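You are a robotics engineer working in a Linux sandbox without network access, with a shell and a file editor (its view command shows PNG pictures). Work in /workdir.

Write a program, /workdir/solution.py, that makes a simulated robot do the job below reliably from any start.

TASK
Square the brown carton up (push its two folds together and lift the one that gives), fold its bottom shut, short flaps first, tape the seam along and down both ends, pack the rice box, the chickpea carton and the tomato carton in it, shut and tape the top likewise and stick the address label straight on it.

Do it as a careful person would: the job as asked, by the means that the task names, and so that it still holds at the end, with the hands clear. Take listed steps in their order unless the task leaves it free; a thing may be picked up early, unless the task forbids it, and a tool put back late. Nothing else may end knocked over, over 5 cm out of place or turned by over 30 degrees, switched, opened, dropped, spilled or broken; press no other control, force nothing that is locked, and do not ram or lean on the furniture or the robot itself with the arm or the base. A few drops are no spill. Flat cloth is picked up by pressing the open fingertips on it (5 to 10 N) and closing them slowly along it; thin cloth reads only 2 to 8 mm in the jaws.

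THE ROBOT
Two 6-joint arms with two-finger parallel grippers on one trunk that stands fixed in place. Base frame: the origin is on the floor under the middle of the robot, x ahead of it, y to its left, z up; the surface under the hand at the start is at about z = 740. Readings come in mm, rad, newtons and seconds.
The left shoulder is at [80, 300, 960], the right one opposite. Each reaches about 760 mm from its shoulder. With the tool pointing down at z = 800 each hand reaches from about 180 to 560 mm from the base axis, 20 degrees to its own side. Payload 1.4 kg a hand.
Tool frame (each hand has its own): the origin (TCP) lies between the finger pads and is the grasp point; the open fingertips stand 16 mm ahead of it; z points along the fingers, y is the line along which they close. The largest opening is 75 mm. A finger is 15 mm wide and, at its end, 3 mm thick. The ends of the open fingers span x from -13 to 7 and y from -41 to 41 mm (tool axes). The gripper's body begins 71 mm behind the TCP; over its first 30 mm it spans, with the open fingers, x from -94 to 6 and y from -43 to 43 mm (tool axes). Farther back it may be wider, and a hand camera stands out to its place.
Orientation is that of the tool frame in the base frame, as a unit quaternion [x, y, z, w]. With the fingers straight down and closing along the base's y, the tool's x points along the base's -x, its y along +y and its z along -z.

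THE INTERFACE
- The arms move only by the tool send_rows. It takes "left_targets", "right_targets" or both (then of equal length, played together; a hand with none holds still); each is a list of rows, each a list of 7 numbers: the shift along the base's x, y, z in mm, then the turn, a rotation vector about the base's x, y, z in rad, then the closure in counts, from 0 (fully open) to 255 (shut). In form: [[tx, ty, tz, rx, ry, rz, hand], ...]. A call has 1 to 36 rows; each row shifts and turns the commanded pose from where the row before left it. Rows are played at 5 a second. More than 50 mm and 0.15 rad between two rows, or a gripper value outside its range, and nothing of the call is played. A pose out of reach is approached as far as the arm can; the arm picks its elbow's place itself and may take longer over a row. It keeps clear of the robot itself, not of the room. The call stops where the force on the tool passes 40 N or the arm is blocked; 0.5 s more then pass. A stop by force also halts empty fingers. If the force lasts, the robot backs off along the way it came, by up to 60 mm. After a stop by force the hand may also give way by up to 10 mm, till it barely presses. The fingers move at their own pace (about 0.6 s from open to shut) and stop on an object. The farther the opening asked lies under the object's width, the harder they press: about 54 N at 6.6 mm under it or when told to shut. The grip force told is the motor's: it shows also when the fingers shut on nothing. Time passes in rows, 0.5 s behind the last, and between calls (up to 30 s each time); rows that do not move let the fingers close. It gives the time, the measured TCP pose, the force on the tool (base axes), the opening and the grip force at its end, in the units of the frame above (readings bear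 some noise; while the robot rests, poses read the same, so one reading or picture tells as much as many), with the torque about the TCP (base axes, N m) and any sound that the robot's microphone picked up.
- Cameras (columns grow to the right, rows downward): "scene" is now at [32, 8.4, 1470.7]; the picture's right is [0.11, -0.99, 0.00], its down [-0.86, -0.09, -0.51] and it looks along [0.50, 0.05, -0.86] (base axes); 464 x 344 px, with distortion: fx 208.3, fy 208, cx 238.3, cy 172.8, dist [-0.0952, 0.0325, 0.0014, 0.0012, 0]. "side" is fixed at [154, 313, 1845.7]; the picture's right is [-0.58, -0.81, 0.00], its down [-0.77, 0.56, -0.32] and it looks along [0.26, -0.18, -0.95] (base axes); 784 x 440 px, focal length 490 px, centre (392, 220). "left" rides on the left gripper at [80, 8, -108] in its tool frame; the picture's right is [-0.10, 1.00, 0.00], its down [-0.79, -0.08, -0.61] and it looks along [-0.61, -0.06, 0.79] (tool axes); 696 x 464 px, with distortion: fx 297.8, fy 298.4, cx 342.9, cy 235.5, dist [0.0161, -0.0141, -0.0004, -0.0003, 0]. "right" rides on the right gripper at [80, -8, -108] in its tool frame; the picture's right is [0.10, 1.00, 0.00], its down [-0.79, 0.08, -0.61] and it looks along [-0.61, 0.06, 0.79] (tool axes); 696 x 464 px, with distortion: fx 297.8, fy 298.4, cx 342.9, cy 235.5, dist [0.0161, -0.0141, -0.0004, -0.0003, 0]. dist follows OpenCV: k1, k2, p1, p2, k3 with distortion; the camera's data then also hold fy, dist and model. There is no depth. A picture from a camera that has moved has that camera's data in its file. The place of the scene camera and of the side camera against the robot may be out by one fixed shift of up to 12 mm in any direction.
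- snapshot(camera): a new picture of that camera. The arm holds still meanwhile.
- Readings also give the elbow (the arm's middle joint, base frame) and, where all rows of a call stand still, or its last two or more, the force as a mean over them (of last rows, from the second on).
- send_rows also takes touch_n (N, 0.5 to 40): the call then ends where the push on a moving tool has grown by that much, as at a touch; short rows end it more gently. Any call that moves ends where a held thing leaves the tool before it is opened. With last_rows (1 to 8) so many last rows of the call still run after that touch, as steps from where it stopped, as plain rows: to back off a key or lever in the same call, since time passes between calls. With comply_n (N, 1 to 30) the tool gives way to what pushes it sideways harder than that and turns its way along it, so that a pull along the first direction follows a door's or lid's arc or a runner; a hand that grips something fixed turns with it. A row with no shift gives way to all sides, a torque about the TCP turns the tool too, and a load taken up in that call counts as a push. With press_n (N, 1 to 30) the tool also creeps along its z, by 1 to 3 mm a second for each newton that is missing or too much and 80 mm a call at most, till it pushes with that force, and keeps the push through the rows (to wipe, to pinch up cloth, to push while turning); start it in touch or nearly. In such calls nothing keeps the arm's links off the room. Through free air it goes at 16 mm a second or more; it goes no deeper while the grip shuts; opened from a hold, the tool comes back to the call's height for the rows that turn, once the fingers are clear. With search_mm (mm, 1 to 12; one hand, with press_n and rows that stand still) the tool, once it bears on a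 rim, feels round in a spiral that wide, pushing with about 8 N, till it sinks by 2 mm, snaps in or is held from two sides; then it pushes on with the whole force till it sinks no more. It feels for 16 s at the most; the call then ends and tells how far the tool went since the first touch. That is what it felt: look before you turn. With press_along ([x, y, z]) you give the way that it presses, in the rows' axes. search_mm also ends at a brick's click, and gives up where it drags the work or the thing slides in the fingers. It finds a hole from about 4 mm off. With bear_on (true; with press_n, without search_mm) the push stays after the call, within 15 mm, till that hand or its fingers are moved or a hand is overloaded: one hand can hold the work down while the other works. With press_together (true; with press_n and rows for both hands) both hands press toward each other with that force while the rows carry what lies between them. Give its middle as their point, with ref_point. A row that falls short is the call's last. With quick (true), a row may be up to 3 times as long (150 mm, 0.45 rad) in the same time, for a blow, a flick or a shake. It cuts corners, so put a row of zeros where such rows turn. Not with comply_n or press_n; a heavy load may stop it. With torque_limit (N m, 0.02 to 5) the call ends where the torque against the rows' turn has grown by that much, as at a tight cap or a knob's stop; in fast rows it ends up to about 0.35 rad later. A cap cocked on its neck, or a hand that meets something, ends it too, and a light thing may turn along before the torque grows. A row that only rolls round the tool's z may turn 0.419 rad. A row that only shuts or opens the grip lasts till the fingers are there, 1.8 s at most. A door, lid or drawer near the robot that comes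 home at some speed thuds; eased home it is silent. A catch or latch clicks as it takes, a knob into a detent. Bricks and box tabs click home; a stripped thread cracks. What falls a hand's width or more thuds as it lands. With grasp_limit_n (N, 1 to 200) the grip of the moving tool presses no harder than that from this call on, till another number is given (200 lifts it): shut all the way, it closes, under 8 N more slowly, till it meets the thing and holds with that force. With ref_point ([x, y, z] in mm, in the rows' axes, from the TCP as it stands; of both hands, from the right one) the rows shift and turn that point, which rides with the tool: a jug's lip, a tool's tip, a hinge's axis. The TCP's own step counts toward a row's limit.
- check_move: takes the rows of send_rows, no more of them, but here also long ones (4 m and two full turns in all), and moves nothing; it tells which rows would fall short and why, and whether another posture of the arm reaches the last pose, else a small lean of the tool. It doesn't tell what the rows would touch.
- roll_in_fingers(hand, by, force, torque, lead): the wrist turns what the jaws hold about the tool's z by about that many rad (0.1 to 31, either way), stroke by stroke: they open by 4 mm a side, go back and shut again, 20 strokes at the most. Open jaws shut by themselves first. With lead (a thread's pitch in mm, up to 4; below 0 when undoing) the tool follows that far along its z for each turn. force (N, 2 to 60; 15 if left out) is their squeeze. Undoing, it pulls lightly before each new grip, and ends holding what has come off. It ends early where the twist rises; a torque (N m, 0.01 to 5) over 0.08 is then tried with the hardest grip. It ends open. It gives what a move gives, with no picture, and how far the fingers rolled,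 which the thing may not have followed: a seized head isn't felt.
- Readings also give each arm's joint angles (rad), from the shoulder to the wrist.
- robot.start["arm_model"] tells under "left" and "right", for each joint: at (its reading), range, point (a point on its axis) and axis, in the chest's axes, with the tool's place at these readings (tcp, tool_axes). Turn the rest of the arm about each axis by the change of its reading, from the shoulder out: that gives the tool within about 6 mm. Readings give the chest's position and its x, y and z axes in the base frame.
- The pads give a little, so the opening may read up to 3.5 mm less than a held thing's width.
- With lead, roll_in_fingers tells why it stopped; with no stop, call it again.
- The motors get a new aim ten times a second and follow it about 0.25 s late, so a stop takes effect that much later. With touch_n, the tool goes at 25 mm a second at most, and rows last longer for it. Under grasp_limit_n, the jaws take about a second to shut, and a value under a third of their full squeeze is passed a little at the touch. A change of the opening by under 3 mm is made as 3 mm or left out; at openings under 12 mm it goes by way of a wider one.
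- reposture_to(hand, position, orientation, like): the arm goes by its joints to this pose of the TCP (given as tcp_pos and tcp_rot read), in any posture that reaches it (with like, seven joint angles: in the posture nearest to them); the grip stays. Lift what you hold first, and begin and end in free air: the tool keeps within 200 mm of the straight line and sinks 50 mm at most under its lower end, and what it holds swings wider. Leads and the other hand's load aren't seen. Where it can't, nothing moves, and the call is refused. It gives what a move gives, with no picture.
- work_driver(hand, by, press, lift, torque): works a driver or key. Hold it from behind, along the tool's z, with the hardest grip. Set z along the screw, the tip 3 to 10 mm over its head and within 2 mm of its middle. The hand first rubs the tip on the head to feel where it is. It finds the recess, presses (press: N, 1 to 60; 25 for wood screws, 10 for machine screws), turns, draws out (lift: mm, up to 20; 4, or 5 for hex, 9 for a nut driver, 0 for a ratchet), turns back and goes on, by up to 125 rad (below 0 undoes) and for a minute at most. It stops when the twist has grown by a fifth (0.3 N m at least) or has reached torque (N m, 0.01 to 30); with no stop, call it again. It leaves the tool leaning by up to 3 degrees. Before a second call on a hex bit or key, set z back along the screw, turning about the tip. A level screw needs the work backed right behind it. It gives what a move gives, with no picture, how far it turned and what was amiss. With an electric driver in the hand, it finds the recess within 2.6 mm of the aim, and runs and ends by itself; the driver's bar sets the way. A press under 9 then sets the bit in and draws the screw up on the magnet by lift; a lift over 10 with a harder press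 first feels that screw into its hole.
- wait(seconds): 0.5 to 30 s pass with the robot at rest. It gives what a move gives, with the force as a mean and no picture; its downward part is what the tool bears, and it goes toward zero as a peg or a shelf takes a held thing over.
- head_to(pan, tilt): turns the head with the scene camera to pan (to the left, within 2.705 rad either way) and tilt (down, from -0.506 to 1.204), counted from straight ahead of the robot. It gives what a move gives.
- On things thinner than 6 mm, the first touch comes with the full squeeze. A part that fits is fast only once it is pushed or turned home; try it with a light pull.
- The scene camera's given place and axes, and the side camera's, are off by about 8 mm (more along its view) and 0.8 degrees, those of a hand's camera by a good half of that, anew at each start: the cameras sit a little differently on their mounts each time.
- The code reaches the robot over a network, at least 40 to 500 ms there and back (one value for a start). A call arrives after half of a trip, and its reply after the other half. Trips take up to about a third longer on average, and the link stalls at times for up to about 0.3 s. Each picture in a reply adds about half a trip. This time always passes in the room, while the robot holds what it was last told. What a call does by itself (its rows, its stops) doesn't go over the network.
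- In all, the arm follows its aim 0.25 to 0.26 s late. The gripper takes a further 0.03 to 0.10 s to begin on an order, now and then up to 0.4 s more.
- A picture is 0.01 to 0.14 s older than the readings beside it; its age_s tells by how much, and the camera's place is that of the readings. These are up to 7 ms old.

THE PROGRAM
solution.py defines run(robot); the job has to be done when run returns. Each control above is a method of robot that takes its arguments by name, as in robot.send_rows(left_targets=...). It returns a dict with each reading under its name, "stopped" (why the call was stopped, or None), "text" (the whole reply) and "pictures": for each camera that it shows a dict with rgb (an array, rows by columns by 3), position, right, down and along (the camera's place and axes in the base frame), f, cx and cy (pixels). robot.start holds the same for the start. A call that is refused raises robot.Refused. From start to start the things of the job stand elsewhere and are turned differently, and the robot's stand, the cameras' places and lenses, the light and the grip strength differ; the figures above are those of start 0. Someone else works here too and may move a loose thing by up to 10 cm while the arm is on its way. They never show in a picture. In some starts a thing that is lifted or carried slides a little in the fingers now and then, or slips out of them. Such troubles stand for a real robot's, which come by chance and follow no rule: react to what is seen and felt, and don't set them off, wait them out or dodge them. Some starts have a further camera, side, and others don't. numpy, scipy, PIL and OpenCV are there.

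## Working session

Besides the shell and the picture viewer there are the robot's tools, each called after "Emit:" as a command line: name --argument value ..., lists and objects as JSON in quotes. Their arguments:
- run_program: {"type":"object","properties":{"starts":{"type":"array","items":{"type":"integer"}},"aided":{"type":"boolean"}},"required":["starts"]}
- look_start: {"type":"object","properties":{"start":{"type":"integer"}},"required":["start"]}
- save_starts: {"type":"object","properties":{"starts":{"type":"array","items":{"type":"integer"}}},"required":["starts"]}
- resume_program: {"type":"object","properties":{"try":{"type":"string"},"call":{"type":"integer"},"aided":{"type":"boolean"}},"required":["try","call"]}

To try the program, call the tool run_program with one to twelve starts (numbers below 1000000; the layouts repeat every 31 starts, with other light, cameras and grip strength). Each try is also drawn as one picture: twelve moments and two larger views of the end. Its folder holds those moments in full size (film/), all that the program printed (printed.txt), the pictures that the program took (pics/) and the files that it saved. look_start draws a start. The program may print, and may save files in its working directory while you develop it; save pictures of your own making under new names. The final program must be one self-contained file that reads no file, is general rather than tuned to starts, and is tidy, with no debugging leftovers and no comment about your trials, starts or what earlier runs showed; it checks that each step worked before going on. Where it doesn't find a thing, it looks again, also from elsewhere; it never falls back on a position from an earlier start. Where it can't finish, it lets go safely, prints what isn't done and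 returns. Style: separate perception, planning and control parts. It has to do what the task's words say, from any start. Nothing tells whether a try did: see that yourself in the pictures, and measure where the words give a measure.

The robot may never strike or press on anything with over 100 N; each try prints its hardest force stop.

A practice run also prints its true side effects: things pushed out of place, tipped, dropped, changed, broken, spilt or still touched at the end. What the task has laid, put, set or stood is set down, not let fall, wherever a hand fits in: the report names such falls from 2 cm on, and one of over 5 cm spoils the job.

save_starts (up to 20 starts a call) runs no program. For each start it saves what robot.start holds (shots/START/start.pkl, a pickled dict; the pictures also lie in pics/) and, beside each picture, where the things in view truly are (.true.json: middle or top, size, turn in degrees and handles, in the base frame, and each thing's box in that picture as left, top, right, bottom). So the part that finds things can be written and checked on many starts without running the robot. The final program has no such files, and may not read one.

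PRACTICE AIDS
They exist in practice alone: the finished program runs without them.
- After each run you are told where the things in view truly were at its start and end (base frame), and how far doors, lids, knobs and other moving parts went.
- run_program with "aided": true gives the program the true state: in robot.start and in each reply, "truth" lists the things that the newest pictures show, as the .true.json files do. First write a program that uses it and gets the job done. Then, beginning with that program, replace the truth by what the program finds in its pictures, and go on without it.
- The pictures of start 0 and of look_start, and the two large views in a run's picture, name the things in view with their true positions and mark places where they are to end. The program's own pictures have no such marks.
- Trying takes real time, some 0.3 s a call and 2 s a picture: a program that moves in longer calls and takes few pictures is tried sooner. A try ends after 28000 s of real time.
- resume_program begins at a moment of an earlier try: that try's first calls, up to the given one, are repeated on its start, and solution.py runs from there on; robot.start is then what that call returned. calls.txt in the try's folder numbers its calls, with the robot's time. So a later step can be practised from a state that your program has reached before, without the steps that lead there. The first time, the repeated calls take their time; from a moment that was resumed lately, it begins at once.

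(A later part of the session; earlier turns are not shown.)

```bash
cd /workdir && cat src/14_eyes.py
```

```text
# ---------------------------------------------------------------- perception: finding the things

# The cameras are checked on the robot itself: on its top, and on the end of a finger (tool frame, y from its pad).
PLATFORM = Box((45, 0, 892), (224, 816, 0)).corners()[::2]
FINGER_END = np.array([(5.4, 0, 16), (-2.7, 0, 16), (5.4, 2.6, 16), (-26, 0, -10), (6, 7.6, -10), (6, 0, -10)])
COLOUR_OF = {RICE: "orange", CHICKPEA: "yellow", TOMATO: "red"}
STRIPE = 9.0  # an item's face is pale along one edge


def appearance(name, pose, size):
    """Pairs of a colour and the solids that show it, each hiding those before it; the last is the sharpest."""
    def box(centre, measures):
        return Box(centre, measures).moved(pose).corners()

    if name == GUN:
        roll = compose(pose, (GUN_PARTS[1].centre, np.eye(3)))
        return [("orange", [disc(roll[0], 55, roll[1], 48)]),
                ("red", [box((-89, -16.7, 0), (128, 23, 34)), disc(roll[0] + 26 * roll[1][:, 2], 37, roll[1])])]
    if name == FEEDER:
        return [("dark", [box((0, 26, -39), (106, 108, 72))]), ("white", [box((0, 0, 0), LABEL + (0,))[::2]])]
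    return [(COLOUR_OF[name], [box((0, 0, 0), size)])]


def layers_of(name, pose, size, evidence):
    """The same with the evidence for each colour; an item also has to stand out from what is around it."""
    layers = [(evidence[colour], solids) for colour, solids in appearance(name, pose, size)]
    if name in ITEMS:
        return [(-layers[0][0], [Box((0, 0, 0), size + vec(44, 44, 0)).moved(pose).corners()])] + layers
    return layers


def evidence_for(name, colours, rim):
    if name in ITEMS:
        return {COLOUR_OF[name]: colours.filled(COLOUR_OF[name], rim, rim)}
    if name == FEEDER:
        return {"dark": colours["dark"], "white": colours.filled("white", rim + 3)}
    return {colour: colours.filled(colour, 3) for colour in ("orange", "red")}


def placed(x):
    """A pose from x, y, heading and height, and from two tilts if they are given."""
    return vec(x[0], x[1], x[3]), turn(EZ, x[2]) @ pose_of([0, 0, 0, *x[4:], 0, 0, 0])[1]


def parameters(pose):
    return vec(pose[0][0], pose[0][1], heading(pose[1][:, 0]), pose[0][2])


class Eyes:
    """Looks with the head's camera and the hands' ones, and tells the room what it finds."""
    TILT = 1.1

    def __init__(self, hands, room):
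        self.hands, self.room = hands, room
        self.mounts, self.greys, self.pan = {}, {}, None
        self.brown = None  # where the scene camera sees the carton's colour without the carton

    def scene(self, pan=0.0):
        if pan != self.pan:
            self.hands.robot.head_to(pan=pan, tilt=self.TILT)
            self.count()  # DEV
            self.pan = pan
        picture = self.hands.picture("scene")
        if "scene" not in self.mounts:
            self.check_head(View(picture, 1.0))
        view = View(picture, 1.0, self.mounts["scene"])
        return view, Colours(view, view.covered(self.arms(), 10), self.greys["scene"])

    def hand_view(self, hand):
        view = View(self.hands.picture(hand), 0.6, self.mounts[hand])
        return view, Colours(view, self.behind_fingers(view, hand), self.greys[hand])

    def behind_fingers(self, view, hand):
        return view.covered(self.hands.spheres(hand)[:2 * len(FINGER) + 12], 1)

    def arms(self):
        """Spheres that fill both arms down to their feet."""
        feet = [np.append(ARM[hand].base + EZ * height, 45) for hand in HANDS for height in (-40, 70)]
        return np.vstack([whole_arm(hand, self.hands.spheres(hand)) for hand in HANDS] + feet)

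    # ---- the first look

    def survey(self):
        self.mounts.pop("scene", None)
        view, colours = self.scene()
        self.room.edge = self.table_edge(view, colours)
        self.room.carton = self.flat_carton(view, colours)
        self.room.poses.clear()
        for name in (GUN, FEEDER, *ITEMS):
            self.find(name, (view, colours))
        things = self.room.carton.solids() + [solid for name in self.room.poses for solid in self.solids(name)]
        before_table = view.on_level(view.pixels(), TABLE)[..., 0] < self.room.edge + 6
        brown = (colours["card"] > -0.2) & colours.known & (cv2.dilate(view.mask(things), np.ones((9, 9))) == 0)
        self.brown = before_table | (cv2.dilate(brown.astype(np.uint8), np.ones((3, 3))) > 0)

    def check_head(self, view):
        warm, hidden = view.rgb @ vec(1.5, 0, -1), view.covered(self.arms(), 0) | ~view.inside
        evidence = (1.7 - warm / np.median(warm[~hidden & (view.mask([PLATFORM]) > 0)])) * ~hidden
        self.calibrate("scene", view, hidden, evidence, [PLATFORM], (7, 7, 10, 0.6, 0.6, 0.6))

    def check_hand(self, hand):
        view, (p, R) = View(self.hands.picture(hand), 0.6), self.hands.pose(hand)
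        ends = [(FINGER_END + EY * self.hands.opening(hand) / 2) * vec(1, side, 1) @ R.T + p for side in (1, -1)]
        self.calibrate(hand, view, self.behind_fingers(view, hand) | ~view.inside, -1.2 * np.log(view.rgb.sum(2) + 20),
                       ends, (4, 4, 5, 0.45, 0.45, 0.45))

    def calibrate(self, camera, view, hidden, evidence, solids, leeway):
        """Finds how a camera sits on its mount, and how it shows the grey table."""
        def shown(error):
            p, R = compose(compose(view.told, inverse(pose_of(error))), inverse(view.told))
            return [solid @ R.T + p for solid in solids]

        mount, found = snap(view, evidence.astype(np.float32), shown, np.zeros(6), leeway, 13)
        print('   mount', camera, mount, round(found, 2))  # DEV
        pixels = view.rgb[(view.mask([Box((520, 0, TABLE), (300, 900, 0)).corners()]) > 0) & ~hidden]
        warm = (pixels[:, 0] - pixels[:, 2]) / (pixels[:, 0] + pixels[:, 2] + 10)
        pixels = pixels[warm < np.percentile(warm, 10) + 0.08]
        self.greys[camera] = np.median(pixels[pixels[:, 1] > 0.7 * np.median(pixels[:, 1])], 0)
        self.mounts[camera] = mount if found > 0.25 else np.zeros(6)

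    @staticmethod
    def table_edge(view, colours):
        share = np.mean(view.sample(colours["grey"], grid((206, -400, TABLE), 2 * EX, 4 * EY, 140, 200)) > 0, 1)
        return 206.0 + 2 * np.argmax(np.minimum(share[:-12], share[12:]) > 0.15)

    def flat_carton(self, view, colours):
        card, grey = colours["card"], colours["grey"]

        def look(x):
            carton = Carton(x[:2], x[2], flat=True)
            return [(grey, [Box(carton.box.centre, 2 * carton.box.half + (50, 50, 0), x[2]).corners()]), (card, carton.solids())]

        _, mean, x = search(view, look, [(450, 80, psi) for psi in range(50, 135, 8)], 70)
        x, found = snap(view, card, lambda x: look(x)[1][1], x, (20, 20, 5), 7)
        print('   flat carton', x, round(mean, 2), round(found, 2))  # DEV
        if mean < 0.4 or found < 0.35:
            raise Failure("the flat carton is not to be seen")
        return Carton(x[:2], x[2], flat=True)

    # ---- loose things

    def solids(self, name):
        return [solid for _, solids in appearance(name, self.room.poses[name], self.room.sizes.get(name)) for solid in solids]

    def on_table(self, name, sight=None):
        """Looks for a thing all over the table; the head turns if it does not show straight ahead."""
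        aside = 0.6 * SIDE[HAND_FOR.get(name, "left")]
        return any(self.locate(name, *(sight if sight and not pan else self.scene(pan))) for pan in (0.0, aside, -aside))

    def find(self, name, sight=None):
        if not self.on_table(name, sight):
            raise Failure("the %s is not to be seen" % name)

    def locate(self, name, view, colours):
        room, size = self.room, self.room.sizes.get(name)
        height = TABLE + (GUN_HEIGHT if name == GUN else FEEDER_HEIGHT if name == FEEDER else size[2] / 2)
        others = [solid for other in room.poses if other != name and (name == GUN or other not in ITEMS) for solid in self.solids(other)]
        free = (view.mask(others + (room.carton.solids() if room.carton_in_way else [])) == 0) \
            & (np.abs(view.on_level(view.pixels(), height)[..., 0] - room.edge - 250) < 310)
        evidence = {colour: image * free for colour, image in evidence_for(name, colours, 2).items()}

        def look(x):
            return layers_of(name, placed(x), size, evidence)

        turns = range(-175, 180 if name == GUN else 0, 10)
        x = search(view, look, [(450, y, yaw, height) for y in (-450, 0, 450) for yaw in turns], 90)[2]
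        _, mean, x = search(view, look, [x + vec(0, 0, yaw, 0) for yaw in range(-12, 13, 3)], 6)
        x, _ = snap(view, look(x)[-1][0], lambda x: look(x)[-1][1], x, (10, 10, 4, 0.01), 3)
        self.told(name, x, mean, size)  # DEV
        outline = np.vstack([solid for _, solids in look(x)[-2 + (name in ITEMS):] for solid in solids])
        if mean < {GUN: 0.3, FEEDER: 0.45}.get(name, 0.55) or not view.shows(outline):
            return False
        if name in ITEMS and name in room.poses:
            before = heading(room.poses[name][1][:, 0])
            x[2] = before + wrap(x[2] - before, 180)
        room.poses[name] = placed(x)
        return True

    def close_up(self, hand, name):
        """A thing's pose as the hand's readings would have it, or None if it is not about where it was thought to be."""
        view, colours = self.hand_view(hand)
        size, evidence, guess = self.room.sizes.get(name), evidence_for(name, colours, 10), parameters(self.room.poses[name])
        _, mean, x = search(view, lambda x: layers_of(name, placed(x), size, evidence),
                            [guess + vec(0, 0, yaw, 0) for yaw in (-12, -6, 0, 6, 12)], 40)
        if name in ITEMS:
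            size, evidence = size - STRIPE * EY, {COLOUR_OF[name]: colours.filled(COLOUR_OF[name], 5)}
        evidence = layers_of(name, placed(x), size, evidence)[-1][0]

        def solids(x):
            return appearance(name, placed(x), size)[-1][1]

        x, found = snap(view, evidence, solids, np.append(x, (0, 0)), (12, 12, 6, 2 if name == GUN else 6, 1.5, 1.5), 15)
        p, R = placed(x)
        if name in ITEMS:
            bands = [np.median(view.sample(view.rgb[..., 1], grid(p + R @ (size * vec(-0.3, side / 2, 0.5)), R[:, 0] * 2,
                                                                  R[:, 1] * side, 30, 19)), 0) for side in (1, -1)]
            pale = [np.mean(band[1:6]) - np.mean(band[12:]) for band in bands]
            p = p + R[:, 1] * STRIPE / 2 * np.sign(pale[0] - pale[1])
        self.told(name, np.concatenate([p[:2], x[2:]]), mean, found)  # DEV
        if mean < 0.3 or found < 0.3 or np.linalg.norm(x[:2] - guess[:2]) > 35:
            return None
        return p, turn(EZ, x[2])

    def share(self, hand, colour, solid):
        """How much of a solid shows a colour, and not in deep shade, to a hand's camera."""
        view, colours = self.hand_view(hand)
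        mask = view.mask([solid])
        return np.sum((colours.filled(colour, 5) > 0) * (colours["dark"] < -0.3) * mask) / max(mask.sum(), 1)

    # ---- the carton

    def card(self, view, colours):
        things = view.mask([solid for name in self.room.poses for solid in self.solids(name)])
        return colours["card"] * (~self.brown & (things == 0))

    def fit_carton(self, view, evidence, carton, reach=45, again=2):
        """The carton where it shows best near its expected place: the evidence for it, whether it is plain, and the carton."""
        def at(x):
            return carton.but(xy=x[:2], psi=x[2], skew=x[3])

        def solids(x):
            return at(x).solids()

        skews = (0,) if not carton.limp else (8, 22) if carton.tip == 0 else (-12, 0, 12)
        guesses = [(*carton.centre[:2], carton.psi + yaw * bool(reach), skew) for yaw in (0, -9, 9, -20, 20) for skew in skews]
        x = search(view, lambda x: [(evidence, solids(x))], guesses, reach)[2]
        x, found = snap(view, evidence, solids, x, (10, 10, 4, 15), 6)
        score, mean, _ = slide(view, [(evidence, solids(x))], 0)
        self.told_carton(at(x), x, score, mean, found)  # DEV
        if abs(x[2] - carton.psi) > 14 and again:
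            return self.fit_carton(view, evidence, at(x), reach, again - 1)
        return score, mean > 0.45 and found > 0.35, at(x)

    def face(self, view, corner, along, across):
        """A strip of a face of the carton: how bright it is, and how much warmer its middle is than its sides."""
        r, _, b = np.moveaxis(view.sample(view.rgb, grid(corner, along / 54, across / 40, 55, 41)) / self.greys["scene"], -1, 0)
        warm = (r - b) / (r + b + 0.08)
        return np.median(r[:, :12]), warm[:, 17:24].mean(1) - np.median(warm[:, [0, 1, 39, 40]])

    def right_way_up(self, view, c):
        """An open top is dark, and the tape shows on the face where it is."""
        if c.flat or c.short:
            return True
        depth, corner = np.ptp(c.box.corners() @ c.ahead), c.box.centre * vec(1, 1, 0) - c.left * 80 + EZ * c.box.corners()[:, 2].max()
        light, top = self.face(view, corner - c.ahead * 65, c.left * 160, c.ahead * 130)
        near = self.face(view, corner - c.ahead * depth / 2 - EZ * 25, c.left * 160, -EZ * 127)[1]
        print('     faces', c.tip, round(light, 2), round(np.median(top), 2), round(np.median(near), 2))  # DEV
        return (light < 0.96) == c.open and (np.median(near) > 0.11) == (c.tip == 360) and \
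            (np.median(top) > 0.13) == ((c.tip, c.shut) in ((90, 1), (270, 2)))

    def find_carton(self, *states):
        """Finds the carton in the likeliest of these states. Gives the number of that one, or None if it does not show."""
        view, colours = self.scene()
        evidence = self.card(view, colours)
        for reach in (45, 130):
            fits = [self.fit_carton(view, evidence, state, reach) for state in states or [self.room.carton]]
            best = int(np.argmax([score * (1 + (len(fits) > 1 and self.right_way_up(view, c))) for score, _, c in fits]))
            if fits[best][1]:
                self.room.carton = fits[best][2]
                return best
        return None

    def carton_moved(self):
        """Whether the carton, which the arms may hide in part, is clearly elsewhere than it was seen before."""
        view, colours = self.scene()
        evidence, before = self.card(view, colours), self.room.carton
        there = self.fit_carton(view, evidence, before, 0)
        score, _, now = self.fit_carton(view, evidence, before)
        return now.distance(before) > 14 and (score > there[0] + 0.05 * abs(score) or there[1] and there[2].distance(before) > 14)

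    def find_roller(self, carton, centre):
        """How far along the seam and ahead of it the gun's roller is, by the black end that it turns to the camera."""
        view = self.scene()[0]

        def arc(radius, angles):
            return [(carton.left * np.sin(a) - EZ * np.cos(a)) * radius - carton.ahead * 25 for a in np.radians(angles)]

        places = grid(centre - carton.left * 24 - carton.ahead * 30, carton.left * 1.5, carton.ahead * 1.5, 33, 41)
        light = np.log(view.rgb[..., 0] + 8)
        black, beside = ([view.sample(light, places + d) for d in points] for points in (
            arc(6, (-70, -25, 25, 70)), arc(21, (-60, -30, 0, 30, 60))))
        contrast = cv2.GaussianBlur(np.mean(beside, 0) - np.mean(black, 0), (5, 5), 0) * (1 - 0.25 * np.linspace(-1, 1, 41) ** 2)
        best = np.unravel_index(np.argmax(contrast), contrast.shape)
        self.told_roller(carton, places[best], contrast[best])  # DEV
        return carton.offsets(places[best])[:2] if contrast[best] > 0.5 else None

    def taped_share(self):
        """How much of the upper seam has tape on both its sides."""
        view, c = self.scene()[0], self.room.carton
        share = np.mean(self.face(view, c.point(-108, -60, c.rim), c.left * 216, c.ahead * 120)[1] > 0.13)
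        print('   taped', round(share, 2))  # DEV
        return share

    def find_label(self):
        """The label's offsets on the carton's top and its angle to the seam, or None if it is not there."""
        view, colours = self.scene()
        c, white = self.room.carton, colours.filled("white", 5)

        def solids(x):
            return appearance(FEEDER, placed([*x, c.rim]), None)[-1][1]

        white = np.where(view.mask(c.solids()) > 0, white, -1).astype(np.float32)
        _, mean, x = search(view, lambda x: [(white, solids(x))], [(*c.centre[:2], c.psi + yaw) for yaw in range(0, 180, 10)], 30)
        x, _ = snap(view, white, solids, x, (10, 10, 6), 3)
        found = np.append(c.offsets(np.append(x[:2], 0))[:2], wrap(x[2] - c.psi - 90, 180))
        print('   label', found, round(mean, 2))  # DEV
        return found if mean > 0.4 else None
```

```bash
cd /workdir && cat src/05_camera.py src/12_things.py
```

```text
# ---------------------------------------------------------------- perception: pictures and outlines

class View:
    """One picture, freed of its distortion, with its camera's place. error: how the camera truly sits on its mount."""

    def __init__(self, pic, zoom, error=np.zeros(6)):
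        lens = np.array([[pic["f"], 0, pic["cx"]], [0, pic.get("fy", pic["f"]), pic["cy"]], [0, 0, 1.0]])
        self.size = tuple(int(n * zoom * 1.1) for n in pic["rgb"].shape[1::-1])
        self.focal, self.middle = pic["f"] * zoom, np.array(self.size) / 2
        ideal = np.array([[self.focal, 0, self.middle[0]], [0, self.focal, self.middle[1]], [0, 0, 1.0]])
        maps = cv2.initUndistortRectifyMap(lens, np.array(pic.get("dist", np.zeros(5)), float), None, ideal, self.size, cv2.CV_32FC1)
        self.rgb = cv2.remap(pic["rgb"].astype(np.float32), *maps, cv2.INTER_LINEAR, borderMode=cv2.BORDER_REPLICATE)
        self.inside = cv2.remap(np.ones(pic["rgb"].shape[:2], np.float32), *maps, cv2.INTER_LINEAR) > 0.99
        self.told = np.array(pic["position"], float), Rot.from_matrix(
            np.column_stack([pic["right"], pic["down"], pic["along"]])).as_matrix()
        self.origin, self.axes = compose(self.told, pose_of(error))

    def project(self, points):
        """Pixels of base-frame points (any leading shape)."""
        c = (np.asarray(points, float) - self.origin) @ self.axes
        return c[..., :2] / np.maximum(c[..., 2:], 10.0) * self.focal + self.middle

    def pixels(self):
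        return np.dstack(np.meshgrid(*map(np.arange, self.size)))

    def on_level(self, pixels, height):
        """Where the pixels' rays come to that height."""
        d = (np.asarray(pixels, float) - self.middle) / self.focal @ self.axes.T[:2] + self.axes[:, 2]
        return self.origin + d * (height - self.origin[2]) / d[..., 2:]

    def sample(self, image, points):
        return lookup(image, self.project(points))

    def shows(self, points):
        """Whether all these points lie well within the picture."""
        within = cv2.erode(self.inside.astype(np.float32), np.ones((7, 7)), borderValue=0)
        return self.sample(within, points[None]).min() > 0.5

    def mask(self, solids):
        """1 where these solids show; each is given by the points of its convex hull."""
        mask = np.zeros(self.size[::-1], np.uint8)
        for solid in solids:
            cv2.fillConvexPoly(mask, cv2.convexHull(np.round(self.project(solid) * 8).astype(np.int32)), 1, shift=3)
        return mask

    def covered(self, spheres, margin):
        """Where these spheres may show."""
        mask, depths = np.zeros(self.size[::-1], np.uint8), (spheres[:, :3] - self.origin) @ self.axes[:, 2]
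        for pixel, radius, depth in zip(self.project(spheres[:, :3]), spheres[:, 3] + margin, depths):
            if depth > 30:
                slant = np.hypot(1, np.linalg.norm(pixel - self.middle) / self.focal)
                cv2.circle(mask, tuple(int(x) for x in pixel), int(radius / depth * self.focal * min(slant, 1.5)), 1, -1)
        return mask > 0


def lookup(image, pixels):
    pixels = np.asarray(pixels, np.float32)
    return cv2.remap(image, pixels[..., 0], pixels[..., 1], cv2.INTER_LINEAR)


def grid(origin, row_step, column_step, rows, columns):
    r, c = np.mgrid[:rows, :columns]
    return np.asarray(origin, float) + r[..., None] * row_step + c[..., None] * column_step


def outline(view, solids):
    """Points along the outline of some solids, as weights of their corners, and the outward normals in the picture."""
    pixels, ends = view.project(np.vstack(solids)), np.cumsum([0] + [len(solid) for solid in solids])
    weights, normals = [], []
    for first, last in zip(ends, ends[1:]):
        hull = first + cv2.convexHull(pixels[first:last].astype(np.float32), returnPoints=False)[:, 0]
        for i, j in zip(hull, np.roll(hull, -1)):
            d = pixels[j] - pixels[i]
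            count = int(np.clip(np.linalg.norm(d) / 3, 1, 60))
            share = (np.arange(count) + 0.5) / count
            weights.append(np.zeros((count, len(pixels))))
            weights[-1][:, i], weights[-1][:, j] = 1 - share, share
            normals += [vec(d[1], -d[0]) / (np.linalg.norm(d) + 1e-9)] * count
    weights, normals = np.vstack(weights), np.array(normals)
    beside = view.project(weights @ np.vstack(solids)) + 1.8 * normals
    free = lookup(view.mask(solids).astype(np.float32), beside[None])[0] < 0.5
    return weights[free], normals[free]


def snap(view, evidence, shape, guess, leeway, reach):
    """Fits the outline of shape(parameters), a list of solids, to where the evidence drops, within reach pixels.
    leeway: how far each parameter may be off. Gives the parameters and the share of the visible outline that was found."""
    guess, leeway, known = np.array(guess, float), np.array(leeway, float), (evidence != 0).astype(np.float32)
    x, found = guess.copy(), 0.0
    for span in (reach, (reach + 3) / 2, 3, 3):
        weights, normals = outline(view, shape(x))
        points = lambda p: view.project(weights @ np.vstack(shape(p)))
        at, offsets = points(x), np.arange(-span - 3, span + 3.1, 0.5)
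        lines = at[:, None] + normals[:, None] * offsets[:, None]
        sums, seen = np.cumsum(lookup(evidence, lines), 1), np.cumsum(lookup(known, lines), 1)
        seen, offsets = seen[:, 10:-2] - seen[:, 2:-10] > 7.5, offsets[6:-6] + 0.25
        steps = (2 * sums[:, 6:-6] - sums[:, :-12] - sums[:, 12:]) / 12 * seen
        peak = np.argmax(steps * (1 - 0.3 * (offsets / span) ** 2), 1)
        height = steps[np.arange(len(at)), peak]
        near = np.maximum(steps - 0.7 * height[:, None], 0) * (np.abs(offsets - offsets[peak, None]) < 2.1)
        wanted, strength = near @ offsets / (near.sum(1) + 1e-9), np.clip(height * 4 - 0.6, 0, 1)
        slopes = np.column_stack([np.sum((points(x + step) - at) * normals, 1) * 100 for step in np.diag(leeway / 100)])
        trust = strength
        for scale in np.geomspace(span, max(span / 4, 1.2), 6):
            move = np.linalg.solve(slopes.T * trust @ slopes + 2 * np.eye(len(x)), slopes.T * trust @ wanted - 2 * (x - guess) / leeway)
            trust = strength / (1 + ((wanted - slopes @ move) / scale) ** 2) ** 2
        visible = max(np.sum(seen[:, len(offsets) // 2]), len(at) / 3)
        x, found = x + move * leeway, np.sum(strength * (np.abs(wanted - slopes @ move) < 1.5)) / visible
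    return x, found


def slide(view, layers, reach):
    """layers: pairs of evidence and solids, each hiding those before it. Finds the shift of up to reach pixels at which
    they cover most evidence; gives the sum of that, its mean over the pixels that bear any, and the shift on the table."""
    masks = [view.mask(solids) for _, solids in layers]
    u, v, width, height = cv2.boundingRect(np.bitwise_or.reduce(masks))
    if not width:
        return -np.inf, -1.0, np.zeros(2)
    hidden, total, known = np.zeros((height, width), np.float32), 0, 0
    for (evidence, _), mask in zip(layers[::-1], masks[::-1]):
        shown = mask[v:v + height, u:u + width] * (1 - hidden)
        hidden += shown
        around = np.pad(evidence, reach)[v:v + height + 2 * reach, u:u + width + 2 * reach]
        total = total + cv2.matchTemplate(around, shown, cv2.TM_CCORR)
        known = known + cv2.matchTemplate((around != 0).astype(np.float32), shown, cv2.TM_CCORR)
    _, score, _, at = cv2.minMaxLoc(total)
    middle = np.vstack(layers[-1][1]).mean(0)
    shift = view.on_level(view.project(middle) + at - reach, middle[2]) - middle
    return score, score / max(known[at[::-1]], hidden.sum() / 2), shift[:2]


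def search(view, look, guesses, reach):
    """Slides look(parameters), a list of layers, from each guess; the first two parameters are a place on the table.
    Gives the best sum of evidence, its mean and the parameters."""
    found = []
    for guess in guesses:
        x = np.array(guess, float)
        for span in (reach, 6):
            score, mean, shift = slide(view, look(x), span)
            x[:2] += shift
        found.append((score, mean, x))
    return max(found, key=lambda result: result[0])


def disc(centre, radius, axes=np.eye(3), length=0.0):
    """The corners of a round plate or cylinder about the third axis."""
    rim = [(radius * np.cos(a), radius * np.sin(a), z) for a in np.arange(16) * np.pi / 8 for z in {-length / 2, length / 2}]
    return centre + np.array(rim) @ axes.T


class Colours:
    """Evidence for each colour in a view: from -1 (another colour) to 1, and 0 where nothing can be told."""

    def __init__(self, view, hidden, grey):
        """grey: how the grey table shows to this camera."""
        r, g, b = np.moveaxis(view.rgb / grey, -1, 0)
        total = r + b + 0.08
        red, yellow = (r - g) / total, (g - b) / total
        warm = red + yellow
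        tests = {"card": [(warm - 0.14) / 0.14],
                 "grey": [(0.14 - warm) / 0.1],
                 "red": [(red - 0.26) / 0.12, (red - 2 * yellow) / 0.15],
                 "orange": [(warm - 0.4 + 0.5 * np.maximum(r - 1.25, 0)) / 0.08, (2 * yellow - red) / 0.1, (1.5 * red - yellow) / 0.08],
                 "yellow": [(yellow - 0.13) / 0.08, (yellow - 1.6 * red - 0.02) / 0.06],
                 "white": [(b - 1.15) / 0.35],
                 "dark": [(0.72 - r) / 0.25]}
        self.known = view.inside & ~hidden
        self.tests = tests

    def __getitem__(self, colour):
        return (np.clip(np.min(self.tests[colour], 0) + 1e-6, -1, 1) * self.known).astype(np.float32)

    def filled(self, colour, gaps, rim=0):
        """The same with print of up to so many pixels filled in, and the white within rim pixels of the colour counted in."""
        image = np.where(self.known, self[colour], -1)
        image = np.maximum(image, np.minimum(cv2.dilate(image, np.ones((2 * rim + 1,) * 2)), self["white"]))
        return (cv2.morphologyEx(image, cv2.MORPH_CLOSE, np.ones((gaps | 1,) * 2)) * self.known).astype(np.float32)


# ---------------------------------------------------------------- planning: the things of the job

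RICE, CHICKPEA, TOMATO, GUN, FEEDER = "rice box", "chickpea carton", "tomato carton", "tape gun", "label feeder"
ITEMS = {RICE: (135, 56, 40), CHICKPEA: (125, 56, 42), TOMATO: (95, 54, 38)}
HAND_FOR = {RICE: "left", CHICKPEA: "left", TOMATO: "right", GUN: "right"}

# The gun's frame, as it lies: x to its nose, z up, the origin in the middle of its outline.
GUN_PARTS = [Box((-89, -17, 0), (128, 26, 36)), Box((36, 7.5, 0), (104, 104, 58)), Box((112, -30, 0), (82, 62, 58))]
GUN_HEIGHT, GUN_WEIGHT, GUN_MASS_CENTRE = 29.0, 4.4, vec(20, 0, 0)
ROLLER, ROLLER_RADIUS = vec(141.5, -50.5, 0), 12.0

# The feeder in the frame of the label that lies on it: y away from the label's free end.
LABEL = (76.0, 114.0)
FEEDER_HEIGHT = 75.0
FEEDER_PARTS = [Box((0, 26, -37.5), (120, 118, 75)), Box((0, 0, 0), LABEL + (3,))]


class Carton:
    """The carton's measures and where it is. Its frame: x along the seams, y from its top to its bottom."""
    LENGTH, WIDTH, BOARD, FLAP = 240.0, 170.0, 3.5, 85.0
    SHORT_HINGE, LONG_HINGE, END = 47.0, 50.5, 123.5

    SPREAD, CREASED, BENT, FOLDED = -48.0, 92.0, 40.0, 50.0  # the angles to which flaps spring back

    def __init__(self, xy, psi, tip=0, flat=False, shut=0, short=0.0, long=(0.0, 0.0), skew=0.0):
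        """psi: heading of its x. tip: 0, 180 or 360 on a side, 90 bottom up, 270 upright. shut: how many ends are taped.
        short, long: how far the upper flaps are folded in, of the long ones the near one first.
        skew: how far the end walls are out of square, as they can be till a flap is folded."""
        self.psi, self.tip, self.flat, self.shut, self.short, self.long = psi, tip, flat, shut, short, long
        self.limp = not (flat or shut or short)
        self.skew = skew * self.limp
        self.folded, self.open = min(long) > 0, (tip, shut) in ((90, 0), (270, 1))
        self.left = turn(EZ, psi)[:, 0]
        self.ahead = np.cross(self.left, EZ)
        self.axes = turn(EZ, psi) @ turn(EX, tip)
        flaps = [self.BOARD / 2 if shut > k else 68.0 if self.folded and shut == k else self.FLAP for k in (0, 1)]
        bottom, top = self.LONG_HINGE + vec(*flaps)
        if flat:
            self.local = Box((-self.WIDTH / 2, 0, 0), (self.LENGTH + self.WIDTH, bottom + top, 14))
        else:
            self.local = Box((0, (bottom - top) / 2, 0),
                             (self.LENGTH + 2 * self.BOARD, bottom + top, self.WIDTH + 2 * self.BOARD))
        self.centre = vec(xy[0], xy[1], TABLE - np.min(self.local.corners() @ self.axes[2]))
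        self.pose = self.centre, self.axes
        self.box = self.local.moved(self.pose)
        self.rim = self.centre[2] + self.LONG_HINGE + self.BOARD / 2  # the upper face when it stands shut

    def but(self, **changes):
        return Carton(**{**dict(xy=self.centre, psi=self.psi, tip=self.tip, flat=self.flat, shut=self.shut,
                                short=self.short, long=self.long, skew=self.skew), **changes})

    def taped(self):
        return self.but(shut=1 if self.tip == 90 else 2, short=0.0, long=(0.0, 0.0))

    def untaped(self):
        return self.but(shut=0 if self.tip == 90 else 1, short=self.CREASED, long=(self.FOLDED,) * 2)

    def other_ways_up(self):
        return [self.but(tip=tip) for tip in ((90, 180, 270, 360) if self.shut else (0, 90)) if tip != self.tip]

    def with_long_flap(self, away, angle):
        return self.but(long=(self.long[0], angle) if away > 0 else (angle, self.long[1]))

    def distance(self, other):
        """How far a corner lies at most from that of the carton in another place."""
        return np.linalg.norm(self.box.corners() - other.box.corners(), axis=1).max()

    def point(self, left, ahead, height):
        """A point by its offsets from the carton's middle and its height in the base frame."""
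        return self.centre * vec(1, 1, 0) + self.left * left + self.ahead * ahead + EZ * height

    def offsets(self, point):
        """How far a point lies to the left of the middle of the upper face, ahead of it and over it."""
        d = point - self.point(0, 0, self.rim)
        return vec(d @ self.left, d @ self.ahead, d[2])

    def parts(self):
        overhang = Box(self.box.centre - self.left * self.overhang(self.WIDTH), 2 * self.box.half, self.box.axes)
        return [self.box] + [overhang] * (self.tip == 0) + [self.short_flap(side, self.short) for side in (1, -1) if self.short < 0]

    def overhang(self, height):
        """How far it leans out to the right at a height, while it lies on its side."""
        return max(height * np.sin(np.radians(self.skew)), 0.0) * (self.tip == 0)

    def solids(self):
        """The corners of its convex parts."""
        if self.flat:
            return [Box(self.point(-self.WIDTH / 2, 0, TABLE + 4), (2 * self.local.half[0] + 3, 2 * self.local.half[1], 8), self.psi).corners()]
        if self.open and not self.limp:
            flaps = [self.short_flap(side, self.short) for side in (1, -1)] + list(map(self.long_flap, (-1, 1), self.long))
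            return [part.corners() for part in [self.body()] + flaps]
        corners = self.local.corners()
        corners = corners + (corners[:, 2:] + self.local.half[2] * (self.tip == 0)) * (turn(EY, -self.skew) @ EZ - EZ)
        return [corners @ self.axes.T + self.centre]

    def body(self):
        """All of the standing carton that is below its upper flaps."""
        height = self.rim - TABLE
        return Box(self.point(0, 0, TABLE + height / 2), 2 * self.local.half * vec(1, 0, 0) + vec(0, self.WIDTH + 7, height), self.psi)

    def inside(self):
        return Box(self.point(0, 0, TABLE + 30), (self.LENGTH, self.WIDTH, 50), self.psi)

    def on_long_flap(self, away, angle, along, out):
        """A point of the upper far (away = 1) or near (away = -1) long flap when that is folded in by the angle."""
        up = EZ * np.cos(np.radians(angle)) - self.ahead * away * np.sin(np.radians(angle))
        return self.point(along, away * self.WIDTH / 2, self.rim - self.BOARD / 2) + up * out

    def on_short_flap(self, side, angle, across, out):
        """A point of the upper left (side = 1) or right (side = -1) short flap when that is folded in by the angle."""
        up = EZ * np.cos(np.radians(angle)) - self.left * side * np.sin(np.radians(angle))
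        return self.point(side * self.LENGTH / 2, across, self.rim - 1.5 * self.BOARD) + up * out

    def short_flap(self, side, angle):
        return Box(self.on_short_flap(side, angle, 0, self.FLAP / 2), (self.BOARD, self.WIDTH, self.FLAP),
                   turn(self.ahead, side * angle) @ turn(EZ, self.psi))

    def shell(self):
        """The walls and the flaps of the open carton."""
        height = 2 * self.LONG_HINGE
        return [part for k in (1, -1) for part in (
            Box(self.point(0, k * (self.WIDTH + self.BOARD) / 2, self.centre[2] + self.FLAP / 2),
                (self.LENGTH, self.BOARD, height + self.FLAP), self.psi),
            Box(self.point(k * (self.LENGTH + self.BOARD) / 2, 0, self.centre[2]), (self.BOARD, self.WIDTH, height), self.psi),
            self.short_flap(k, self.short))]

    def long_flap(self, away, angle):
        return Box(self.on_long_flap(away, angle, 0, self.FLAP / 2), (self.LENGTH, self.BOARD, self.FLAP),
                   turn(self.left, -away * angle) @ turn(EZ, self.psi))


class Room:
    """Where everything is believed to be."""
    FIXED = [Box((800, 0, TABLE - 100), (1200, 2400, 200)), Box((0, 0, 850), (320, 830, 84)),
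             Box((0, 0, 1200), (70, 70, 700)), Box((60, 300, 930), (110, 110, 130)), Box((60, -300, 930), (110, 110, 130))]

    def __init__(self):
        self.poses = {}
        self.sizes = dict(ITEMS)  # length, width and height as each item lies
        self.carton = None
        self.edge = 250.0  # the table's front

    def imagined(self, carton, *without):
        """The room as it would be with that carton and without the named things."""
        room = copy.copy(self)
        room.carton, room.poses = carton, {name: pose for name, pose in self.poses.items() if name not in without}
        return room

    @property
    def carton_in_way(self):
        return self.carton is not None and not self.carton.flat

    def parts(self, name):
        return {GUN: GUN_PARTS, FEEDER: FEEDER_PARTS}.get(name) or [Box((0, 0, 0), self.sizes[name])]

    def boxes(self, *without):
        """The obstacles but for the named ones."""
        found = [part.moved(pose) for name, pose in self.poses.items() if name not in without for part in self.parts(name)]
        if "carton" not in without:
            found += self.carton.parts() if self.carton else [Box((600, 0, TABLE), (800, 1600, 160))]
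        back = Box((self.edge + 600, -50, TABLE + 200), (400, 560, 400))
        return found + [back] + self.FIXED[("table" in without):]

    def lay_on_side(self, name):
        length, width, height = self.sizes[name]
        self.sizes[name], self.poses[name] = (length, height, width), raised(self.poses[name], (width - height) / 2)

    def spheres(self, name, pose):
        return np.vstack([part.moved(pose).spheres() for part in self.parts(name)])
```

```bash
cd /workdir && cat src/20_control.py src/00_base.py; grep -n "^class \|^def " src/15_plans.py
```

```text
# ---------------------------------------------------------------- control

class Hands:
    """Plays paths on both arms. A waypoint is a pose, with a list of (force, tool point) if the tool is to push."""

    def __init__(self, robot, room):
        self.robot, self.room = robot, room
        self.read = robot.start
        self.aim = {h: self.pose(h) for h in HANDS}
        self.goal = dict(self.aim)
        self.closure = {h: 0 for h in HANDS}
        self.weight = {h: [] for h in HANDS}
        self.held = {h: NOTHING for h in HANDS}

    def load(self, hand, spheres=NOTHING, weight=()):
        """Tells what a hand holds: its spheres and its (force, point) in the tool frame."""
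        self.held[hand], self.weight[hand] = spheres, list(weight)

    def pose(self, hand):
        return (np.array(self.read[hand + "_tcp_pos"], float),
                Rot.from_quat(self.read[hand + "_tcp_rot"]).as_matrix())

    def tip(self, hand):
        return compose(self.pose(hand), (TIP, np.eye(3)))[0]

    def span(self):
        return np.linalg.norm(self.tip("left") - self.tip("right"))

    def force(self, hand):  # DEV
        return np.array(self.read[hand + "_ft_force"], float)  # DEV

    def opening(self, hand):
        return float(self.read[hand + "_opening"])

    def heard(self):
        """The sounds of the last call."""
        return " ".join(line[6:] for line in self.read["text"].splitlines() if line.startswith("heard"))

    def set_opening(self, hand, mm):
        """The opening that the next rows of this hand ask for."""
        self.closure[hand] = int(np.clip(round(255 * (1 - mm / 75.0)), 0, 255))

    def command(self, hand, waypoint):
        return ARM[hand].pushing(*waypoint[:2], self.weight[hand] + (waypoint[2] if len(waypoint) > 2 else []))

    def rows(self, paths, speed, spin):
        """Rows for each hand; the hands pass their waypoints together."""
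        rows = {h: [] for h in paths}
        at = {h: self.aim[h] for h in paths}
        for k in range(max(len(p) for p in paths.values())):
            steps = {}
            for h, path in paths.items():
                p, R = self.command(h, path[min(k, len(path) - 1)])
                steps[h] = np.concatenate([p - at[h][0], rotvec(R @ at[h][1].T)])
                at[h] = p, R
            n = max(max(np.linalg.norm(s[:3]) / min(speed / 5, 48), np.linalg.norm(s[3:]) / min(spin / 5, 0.145))
                    for s in steps.values())
            n = max(1, int(np.ceil(n - 1e-6)))
            for h, s in steps.items():
                rows[h] += [s / n] * n
        return rows

    def send(self, rows, **options):
        """One call of the robot. True if all rows were played."""
        self.read = self.robot.send_rows(**options, **{
            h + "_targets": [[float(x) for x in row] + [self.closure[h]] for row in r] for h, r in rows.items()})
        ended = bool(self.read["stopped"]) or "out of reach" in self.read["text"]
        for h, r in rows.items():
            if ended or "press_n" in options:
                self.aim[h] = self.goal[h] = self.pose(h)
            else:
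                for row in r:
                    self.aim[h] = self.aim[h][0] + row[:3], Rot.from_rotvec(row[3:]).as_matrix() @ self.aim[h][1]
        self.trace(rows)  # DEV
        for h in HANDS:
            if len(self.held[h]) and (self.opening(h) < 12 or "left the tool" in self.read["text"]):
                self.load(h)
                raise Dropped("the %s hand lost what it held" % h)
        return not ended

    def play(self, paths, speed=200.0, spin=0.7, rest=0, **options):
        """Moves the hands through their waypoints. True if they went all the way."""
        rows = {h: r + [np.zeros(6)] * rest for h, r in self.rows(paths, speed, spin).items()}
        self.goal.update({h: path[-1][:2] for h, path in paths.items()})
        return all(self.send({h: r[first:first + 36] for h, r in rows.items()}, **options)
                   for first in range(0, len(next(iter(rows.values()))), 36))

    def carry(self, poses, force, slack):
        """Both hands press on what is between them and take it through these poses, one to a row.
        False if they come closer by the slack: then it has left them."""
        spans = []
        for part in [poses[:1] * 8] + [poses[k:k + 5] for k in range(0, len(poses) - 1, 4)]:
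            rows = [np.concatenate([b[0] - a[0], rotvec(b[1] @ a[1].T)]) for a, b in zip(part, part[1:])]
            middle = part[0][0] - self.pose("right")[0]
            through = self.send({h: rows for h in HANDS}, press_n=force, press_together=True, ref_point=middle.tolist())
            spans.append(self.span())
            self.tilt(part)  # DEV
            if not through or spans[-1] < max(spans[-3:]) - slack:
                print('   SLIP', np.array(spans))  # DEV
                return False
        print('   spans', np.array(spans).round().astype(int))  # DEV
        return True

    def go(self, hand, *waypoints, **options):
        return self.play({hand: list(waypoints)}, **options)

    def shift(self, hand, d, **options):
        return self.go(hand, (self.goal[hand][0] + d, self.goal[hand][1]), **options)

    def bear(self, hand, pose, force):
        """Presses the fingertips down on what lies at about that pose, whatever its height."""
        for _ in range(2):
            self.go(hand, pressed(pose, force), speed=60, rest=1)
            pose = raised(pose, self.tip(hand)[2] - (pose[0] + pose[1] @ TIP)[2])

    def grip(self, hand, mm, rest=3, **options):
        """Opens or shuts the fingers where they are; gives the opening."""
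        self.set_opening(hand, mm)
        self.send({hand: [np.zeros(6)] * (rest + 1)}, **options)
        return self.opening(hand)

    def settle(self, *hands):
        """In free air: lets the next rows make up what the tool lies off its goal."""
        for h in hands:
            self.aim[h] = self.command(h, self.pose(h))

    def trim(self, hand, normal):
        """In touch: lets the next rows make up what the tool lies off its goal, but for the way along the normal."""
        (p, R), (aim_p, aim_R), (goal_p, goal_R) = self.pose(hand), self.aim[hand], self.goal[hand]
        off = p - goal_p
        self.aim[hand] = aim_p + off - normal * (off @ normal), R @ goal_R.T @ aim_R

    def spheres(self, hand):
        return spheres_at(hand, [self.pose(hand)], self.opening(hand), self.held[hand])[0]

    def move(self, hand, pose, *without):
        """Takes a hand to a pose on a path that is clear of the room, but for the named things."""
        other = HANDS[hand == "left"]
        opening = max(self.opening(hand), 75 * (1 - self.closure[hand] / 255))
        for _ in range(2):
            q = route(hand, ARM[hand].joints(self.pose(hand)), ARM[hand].joints(pose), opening, self.held[hand],
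                      self.room.boxes(*without), self.spheres(other))
            if q is None:
                raise Failure("no free way for the %s hand" % hand)
            through = self.play({hand: thinned(list(zip(*ARM[hand].place(q[:-1]))) + [pose])}, speed=240.0)
            self.settle(hand)
            if through or np.linalg.norm(self.pose(hand)[0] - pose[0]) < 12:
                self.goal[hand] = pose
                return
        raise Failure("the %s hand was held up on its way" % hand)

    def picture(self, camera):
        reply = self.robot.snapshot(camera=camera)
        self.seen(camera, reply)  # DEV
        return reply["pictures"][camera]


def thinned(poses):
    """Leaves out poses that are less than a row apart."""
    kept = [poses[0]]
    for pose, after in zip(poses[1:], poses[2:]):
        if np.linalg.norm(after[0] - kept[-1][0]) > 46 or np.linalg.norm(rotvec(after[1] @ kept[-1][1].T)) > 0.135:
            kept.append(pose)
    return kept + poses[1:][-1:]
import contextlib
import copy
import itertools

import cv2
import numpy as np
from scipy.sparse.csgraph import dijkstra
from scipy.spatial.transform import Rotation as Rot

HANDS = ("left", "right")
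SIDE = {"left": 1.0, "right": -1.0}
EX, EY, EZ = np.eye(3)
TABLE = 740.0
TIP = np.array([1.0, 0.0, 16.0])  # the fingertips in the tool frame


class Failure(Exception):
    """A step that could not be finished."""


class Dropped(Failure):
    """What a hand held has left it."""


def vec(*a):
    return np.array(a, float)


def unit(v):
    v = np.asarray(v, float)
    return v / np.linalg.norm(v)


def turn(axis, deg):
    """Rotation matrix about an axis."""
    return Rot.from_rotvec(unit(axis) * np.radians(deg)).as_matrix()


def frame(z, y):
    """Tool orientation with the fingers along z, closing as nearly as can be along y."""
    z = unit(z)
    y = unit(np.asarray(y, float) - z * np.dot(y, z))
    return np.column_stack([np.cross(y, z), y, z])


def frame_zx(z, x):
    """Tool orientation with the fingers along z and the camera's side towards x."""
    return frame(z, np.cross(z, x))


def rotvec(R):
    return Rot.from_matrix(R).as_rotvec()


def pose_of(x):
    """A pose from a shift in mm and a rotation vector in degrees."""
    return np.asarray(x[:3], float), Rot.from_rotvec(np.radians(x[3:6])).as_matrix()


def wrap(deg, period=360.0):
    return (deg + period / 2) % period - period / 2


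class ArmModel:
    """Closed-form kinematics of one arm, elbow up."""
    RANGE = np.array([[-2.583, 2.583], [-1.536, 2.059], [0.035, 3.054],
                      [-1.536, 1.536], [0.035, 3.107], [-2.059, 2.059]])
    UPPER, FORE, BEND = 264.0, float(np.hypot(245.0, 60.0)), float(np.arctan2(60.0, 245.0))
    SPRING = np.array([330.0, 330.0, 330.0, 13.5, 13.3, 9.5])  # N m per rad

    def __init__(self, hand):
        self.base = vec(60.0, 300.0 * SIDE[hand], 960.0)

    def solve(self, p, R):
        """Joint angles, and the least distance to a joint's end (rad; below 0: out of reach)."""
        x, z = R[:, 0], R[:, 2]
        wrist = p - 166.3 * z - 44.0 * x
        d = wrist - self.base
        q1 = np.arctan2(d[1], d[0])
        r, t = vec(np.cos(q1), np.sin(q1), 0), vec(-np.sin(q1), np.cos(q1), 0)
        pitch = np.arctan2(z @ r, z[2]) % (2 * np.pi)
        a = np.sin(pitch) * r + np.cos(pitch) * EZ
        q5 = np.pi / 2 + np.arcsin(np.clip(z @ t, -1, 1))
        x0 = np.cos(pitch) * r - np.sin(pitch) * EZ
        q6 = np.arctan2(-x0 @ R[:, 1], x0 @ x)
        j4 = wrist - 74.0 * a
        shoulder = self.base + 20.0 * r
        e = j4 - shoulder
        dist = np.linalg.norm(e)
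        c = (dist ** 2 - self.UPPER ** 2 - self.FORE ** 2) / (2 * self.UPPER * self.FORE)
        bend = np.arccos(np.clip(c, -1, 1))
        q2 = np.arctan2(e @ r, e[2]) - np.arctan2(self.FORE * np.sin(bend), self.UPPER + self.FORE * np.cos(bend))
        q3 = bend + self.BEND
        q = vec(q1, q2, q3, pitch - q2 - q3, q5, q6)
        margin = min(np.min(q - self.RANGE[:, 0]), np.min(self.RANGE[:, 1] - q),
                     (self.UPPER + self.FORE - 3 - dist) / 100.0)
        return q, margin

    def margin(self, p, R):
        return self.solve(p, R)[1]

    def links(self, q):
        """Tool position and orientation, elbow, fourth joint and wrist at joint angles (any leading shape)."""
        q = np.moveaxis(np.asarray(q, float), -1, 0)[..., None]
        r, t = np.cos(q[0]) * EX + np.sin(q[0]) * EY, np.cos(q[0]) * EY - np.sin(q[0]) * EX
        along = lambda angle: np.sin(angle) * r + np.cos(angle) * EZ
        elbow = self.base + 20 * r + self.UPPER * along(q[1])
        j4 = elbow + self.FORE * along(q[1] + q[2] - self.BEND)
        a, b = along(q[1] + q[2] + q[3]), along(q[1] + q[2] + q[3] + np.pi / 2)
        wrist = j4 + 74 * a
        z, c = np.sin(q[4]) * a - np.cos(q[4]) * t, np.cos(q[4]) * a + np.sin(q[4]) * t
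        x, y = np.cos(q[5]) * b + np.sin(q[5]) * c, np.cos(q[5]) * c - np.sin(q[5]) * b
        return wrist + 166.3 * z + 44 * x, np.stack([x, y, z], -1), elbow, j4, wrist

    def place(self, q):
        """The tool pose at these joint angles."""
        return self.links(q)[:2]

    def joints(self, pose):
        return np.clip(self.solve(*pose[:2])[0], self.RANGE[:, 0], self.RANGE[:, 1])

    def pushing(self, p, R, loads):
        """The pose to command so that the soft arm, at (p, R), exerts forces at points of the tool frame."""
        if not loads:
            return p, R
        q = self.solve(p, R)[0]
        ps, Rs = self.place(q + np.vstack([np.zeros(6), np.eye(6) * 1e-5]))
        torque = np.zeros(6)
        for force, local in loads:
            points = ps + Rs @ np.asarray(local, float)
            torque += (points[1:] - points[0]) @ force / 1e-2
        p1, R1 = self.place(q + torque / self.SPRING)
        return p + p1 - ps[0], R1 @ Rs[0].T @ R
5:def fitness(hand, poses, opening, boxes, held=NOTHING):
13:class Plan:
30:def fittest(plans, enough=0.7):
40:def between(start, goal, k):
45:def leaning(hand, point, lean):
50:def along_seam(hand, carton, tilt, lean):
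56:def pressed(pose, force):
63:def grasp_from_above(point, lean, yaw=0):
71:def grasps_of(room, name):
77:def grasp_fitness(room, name, pose, grasp):
83:def best_fitness(room, name, pose, grasps):
87:class Taking(Plan):
92:class Moving(Plan):
101:def working_grasps(room, name):
109:def parking(room, name, working, keep_clear, for_now=False):
134:class Fetching(Plan):
162:class Dragging(Plan):
179:class Squaring(Plan):
242:class Clamping(Plan):
279:class Standing(Clamping):
300:class Carrying(Clamping):
323:class Workplace(Plan):
342:class Turning(Plan):
359:def short_flap_path(hand, carton, angles, across=0.0):
365:class Creasing(Plan):
375:class Spreading(Plan):
387:class Bending(Plan):
410:class Folding(Plan):
451:class HeldFolding(Folding):
466:def long_flap_fit(room, away):
472:class Closing(Plan):
484:class Packing(Plan):
521:class Filling(Plan):
532:def turned(pose, yaw):
538:class Taping(Plan):
617:class Labelling(Plan):
```

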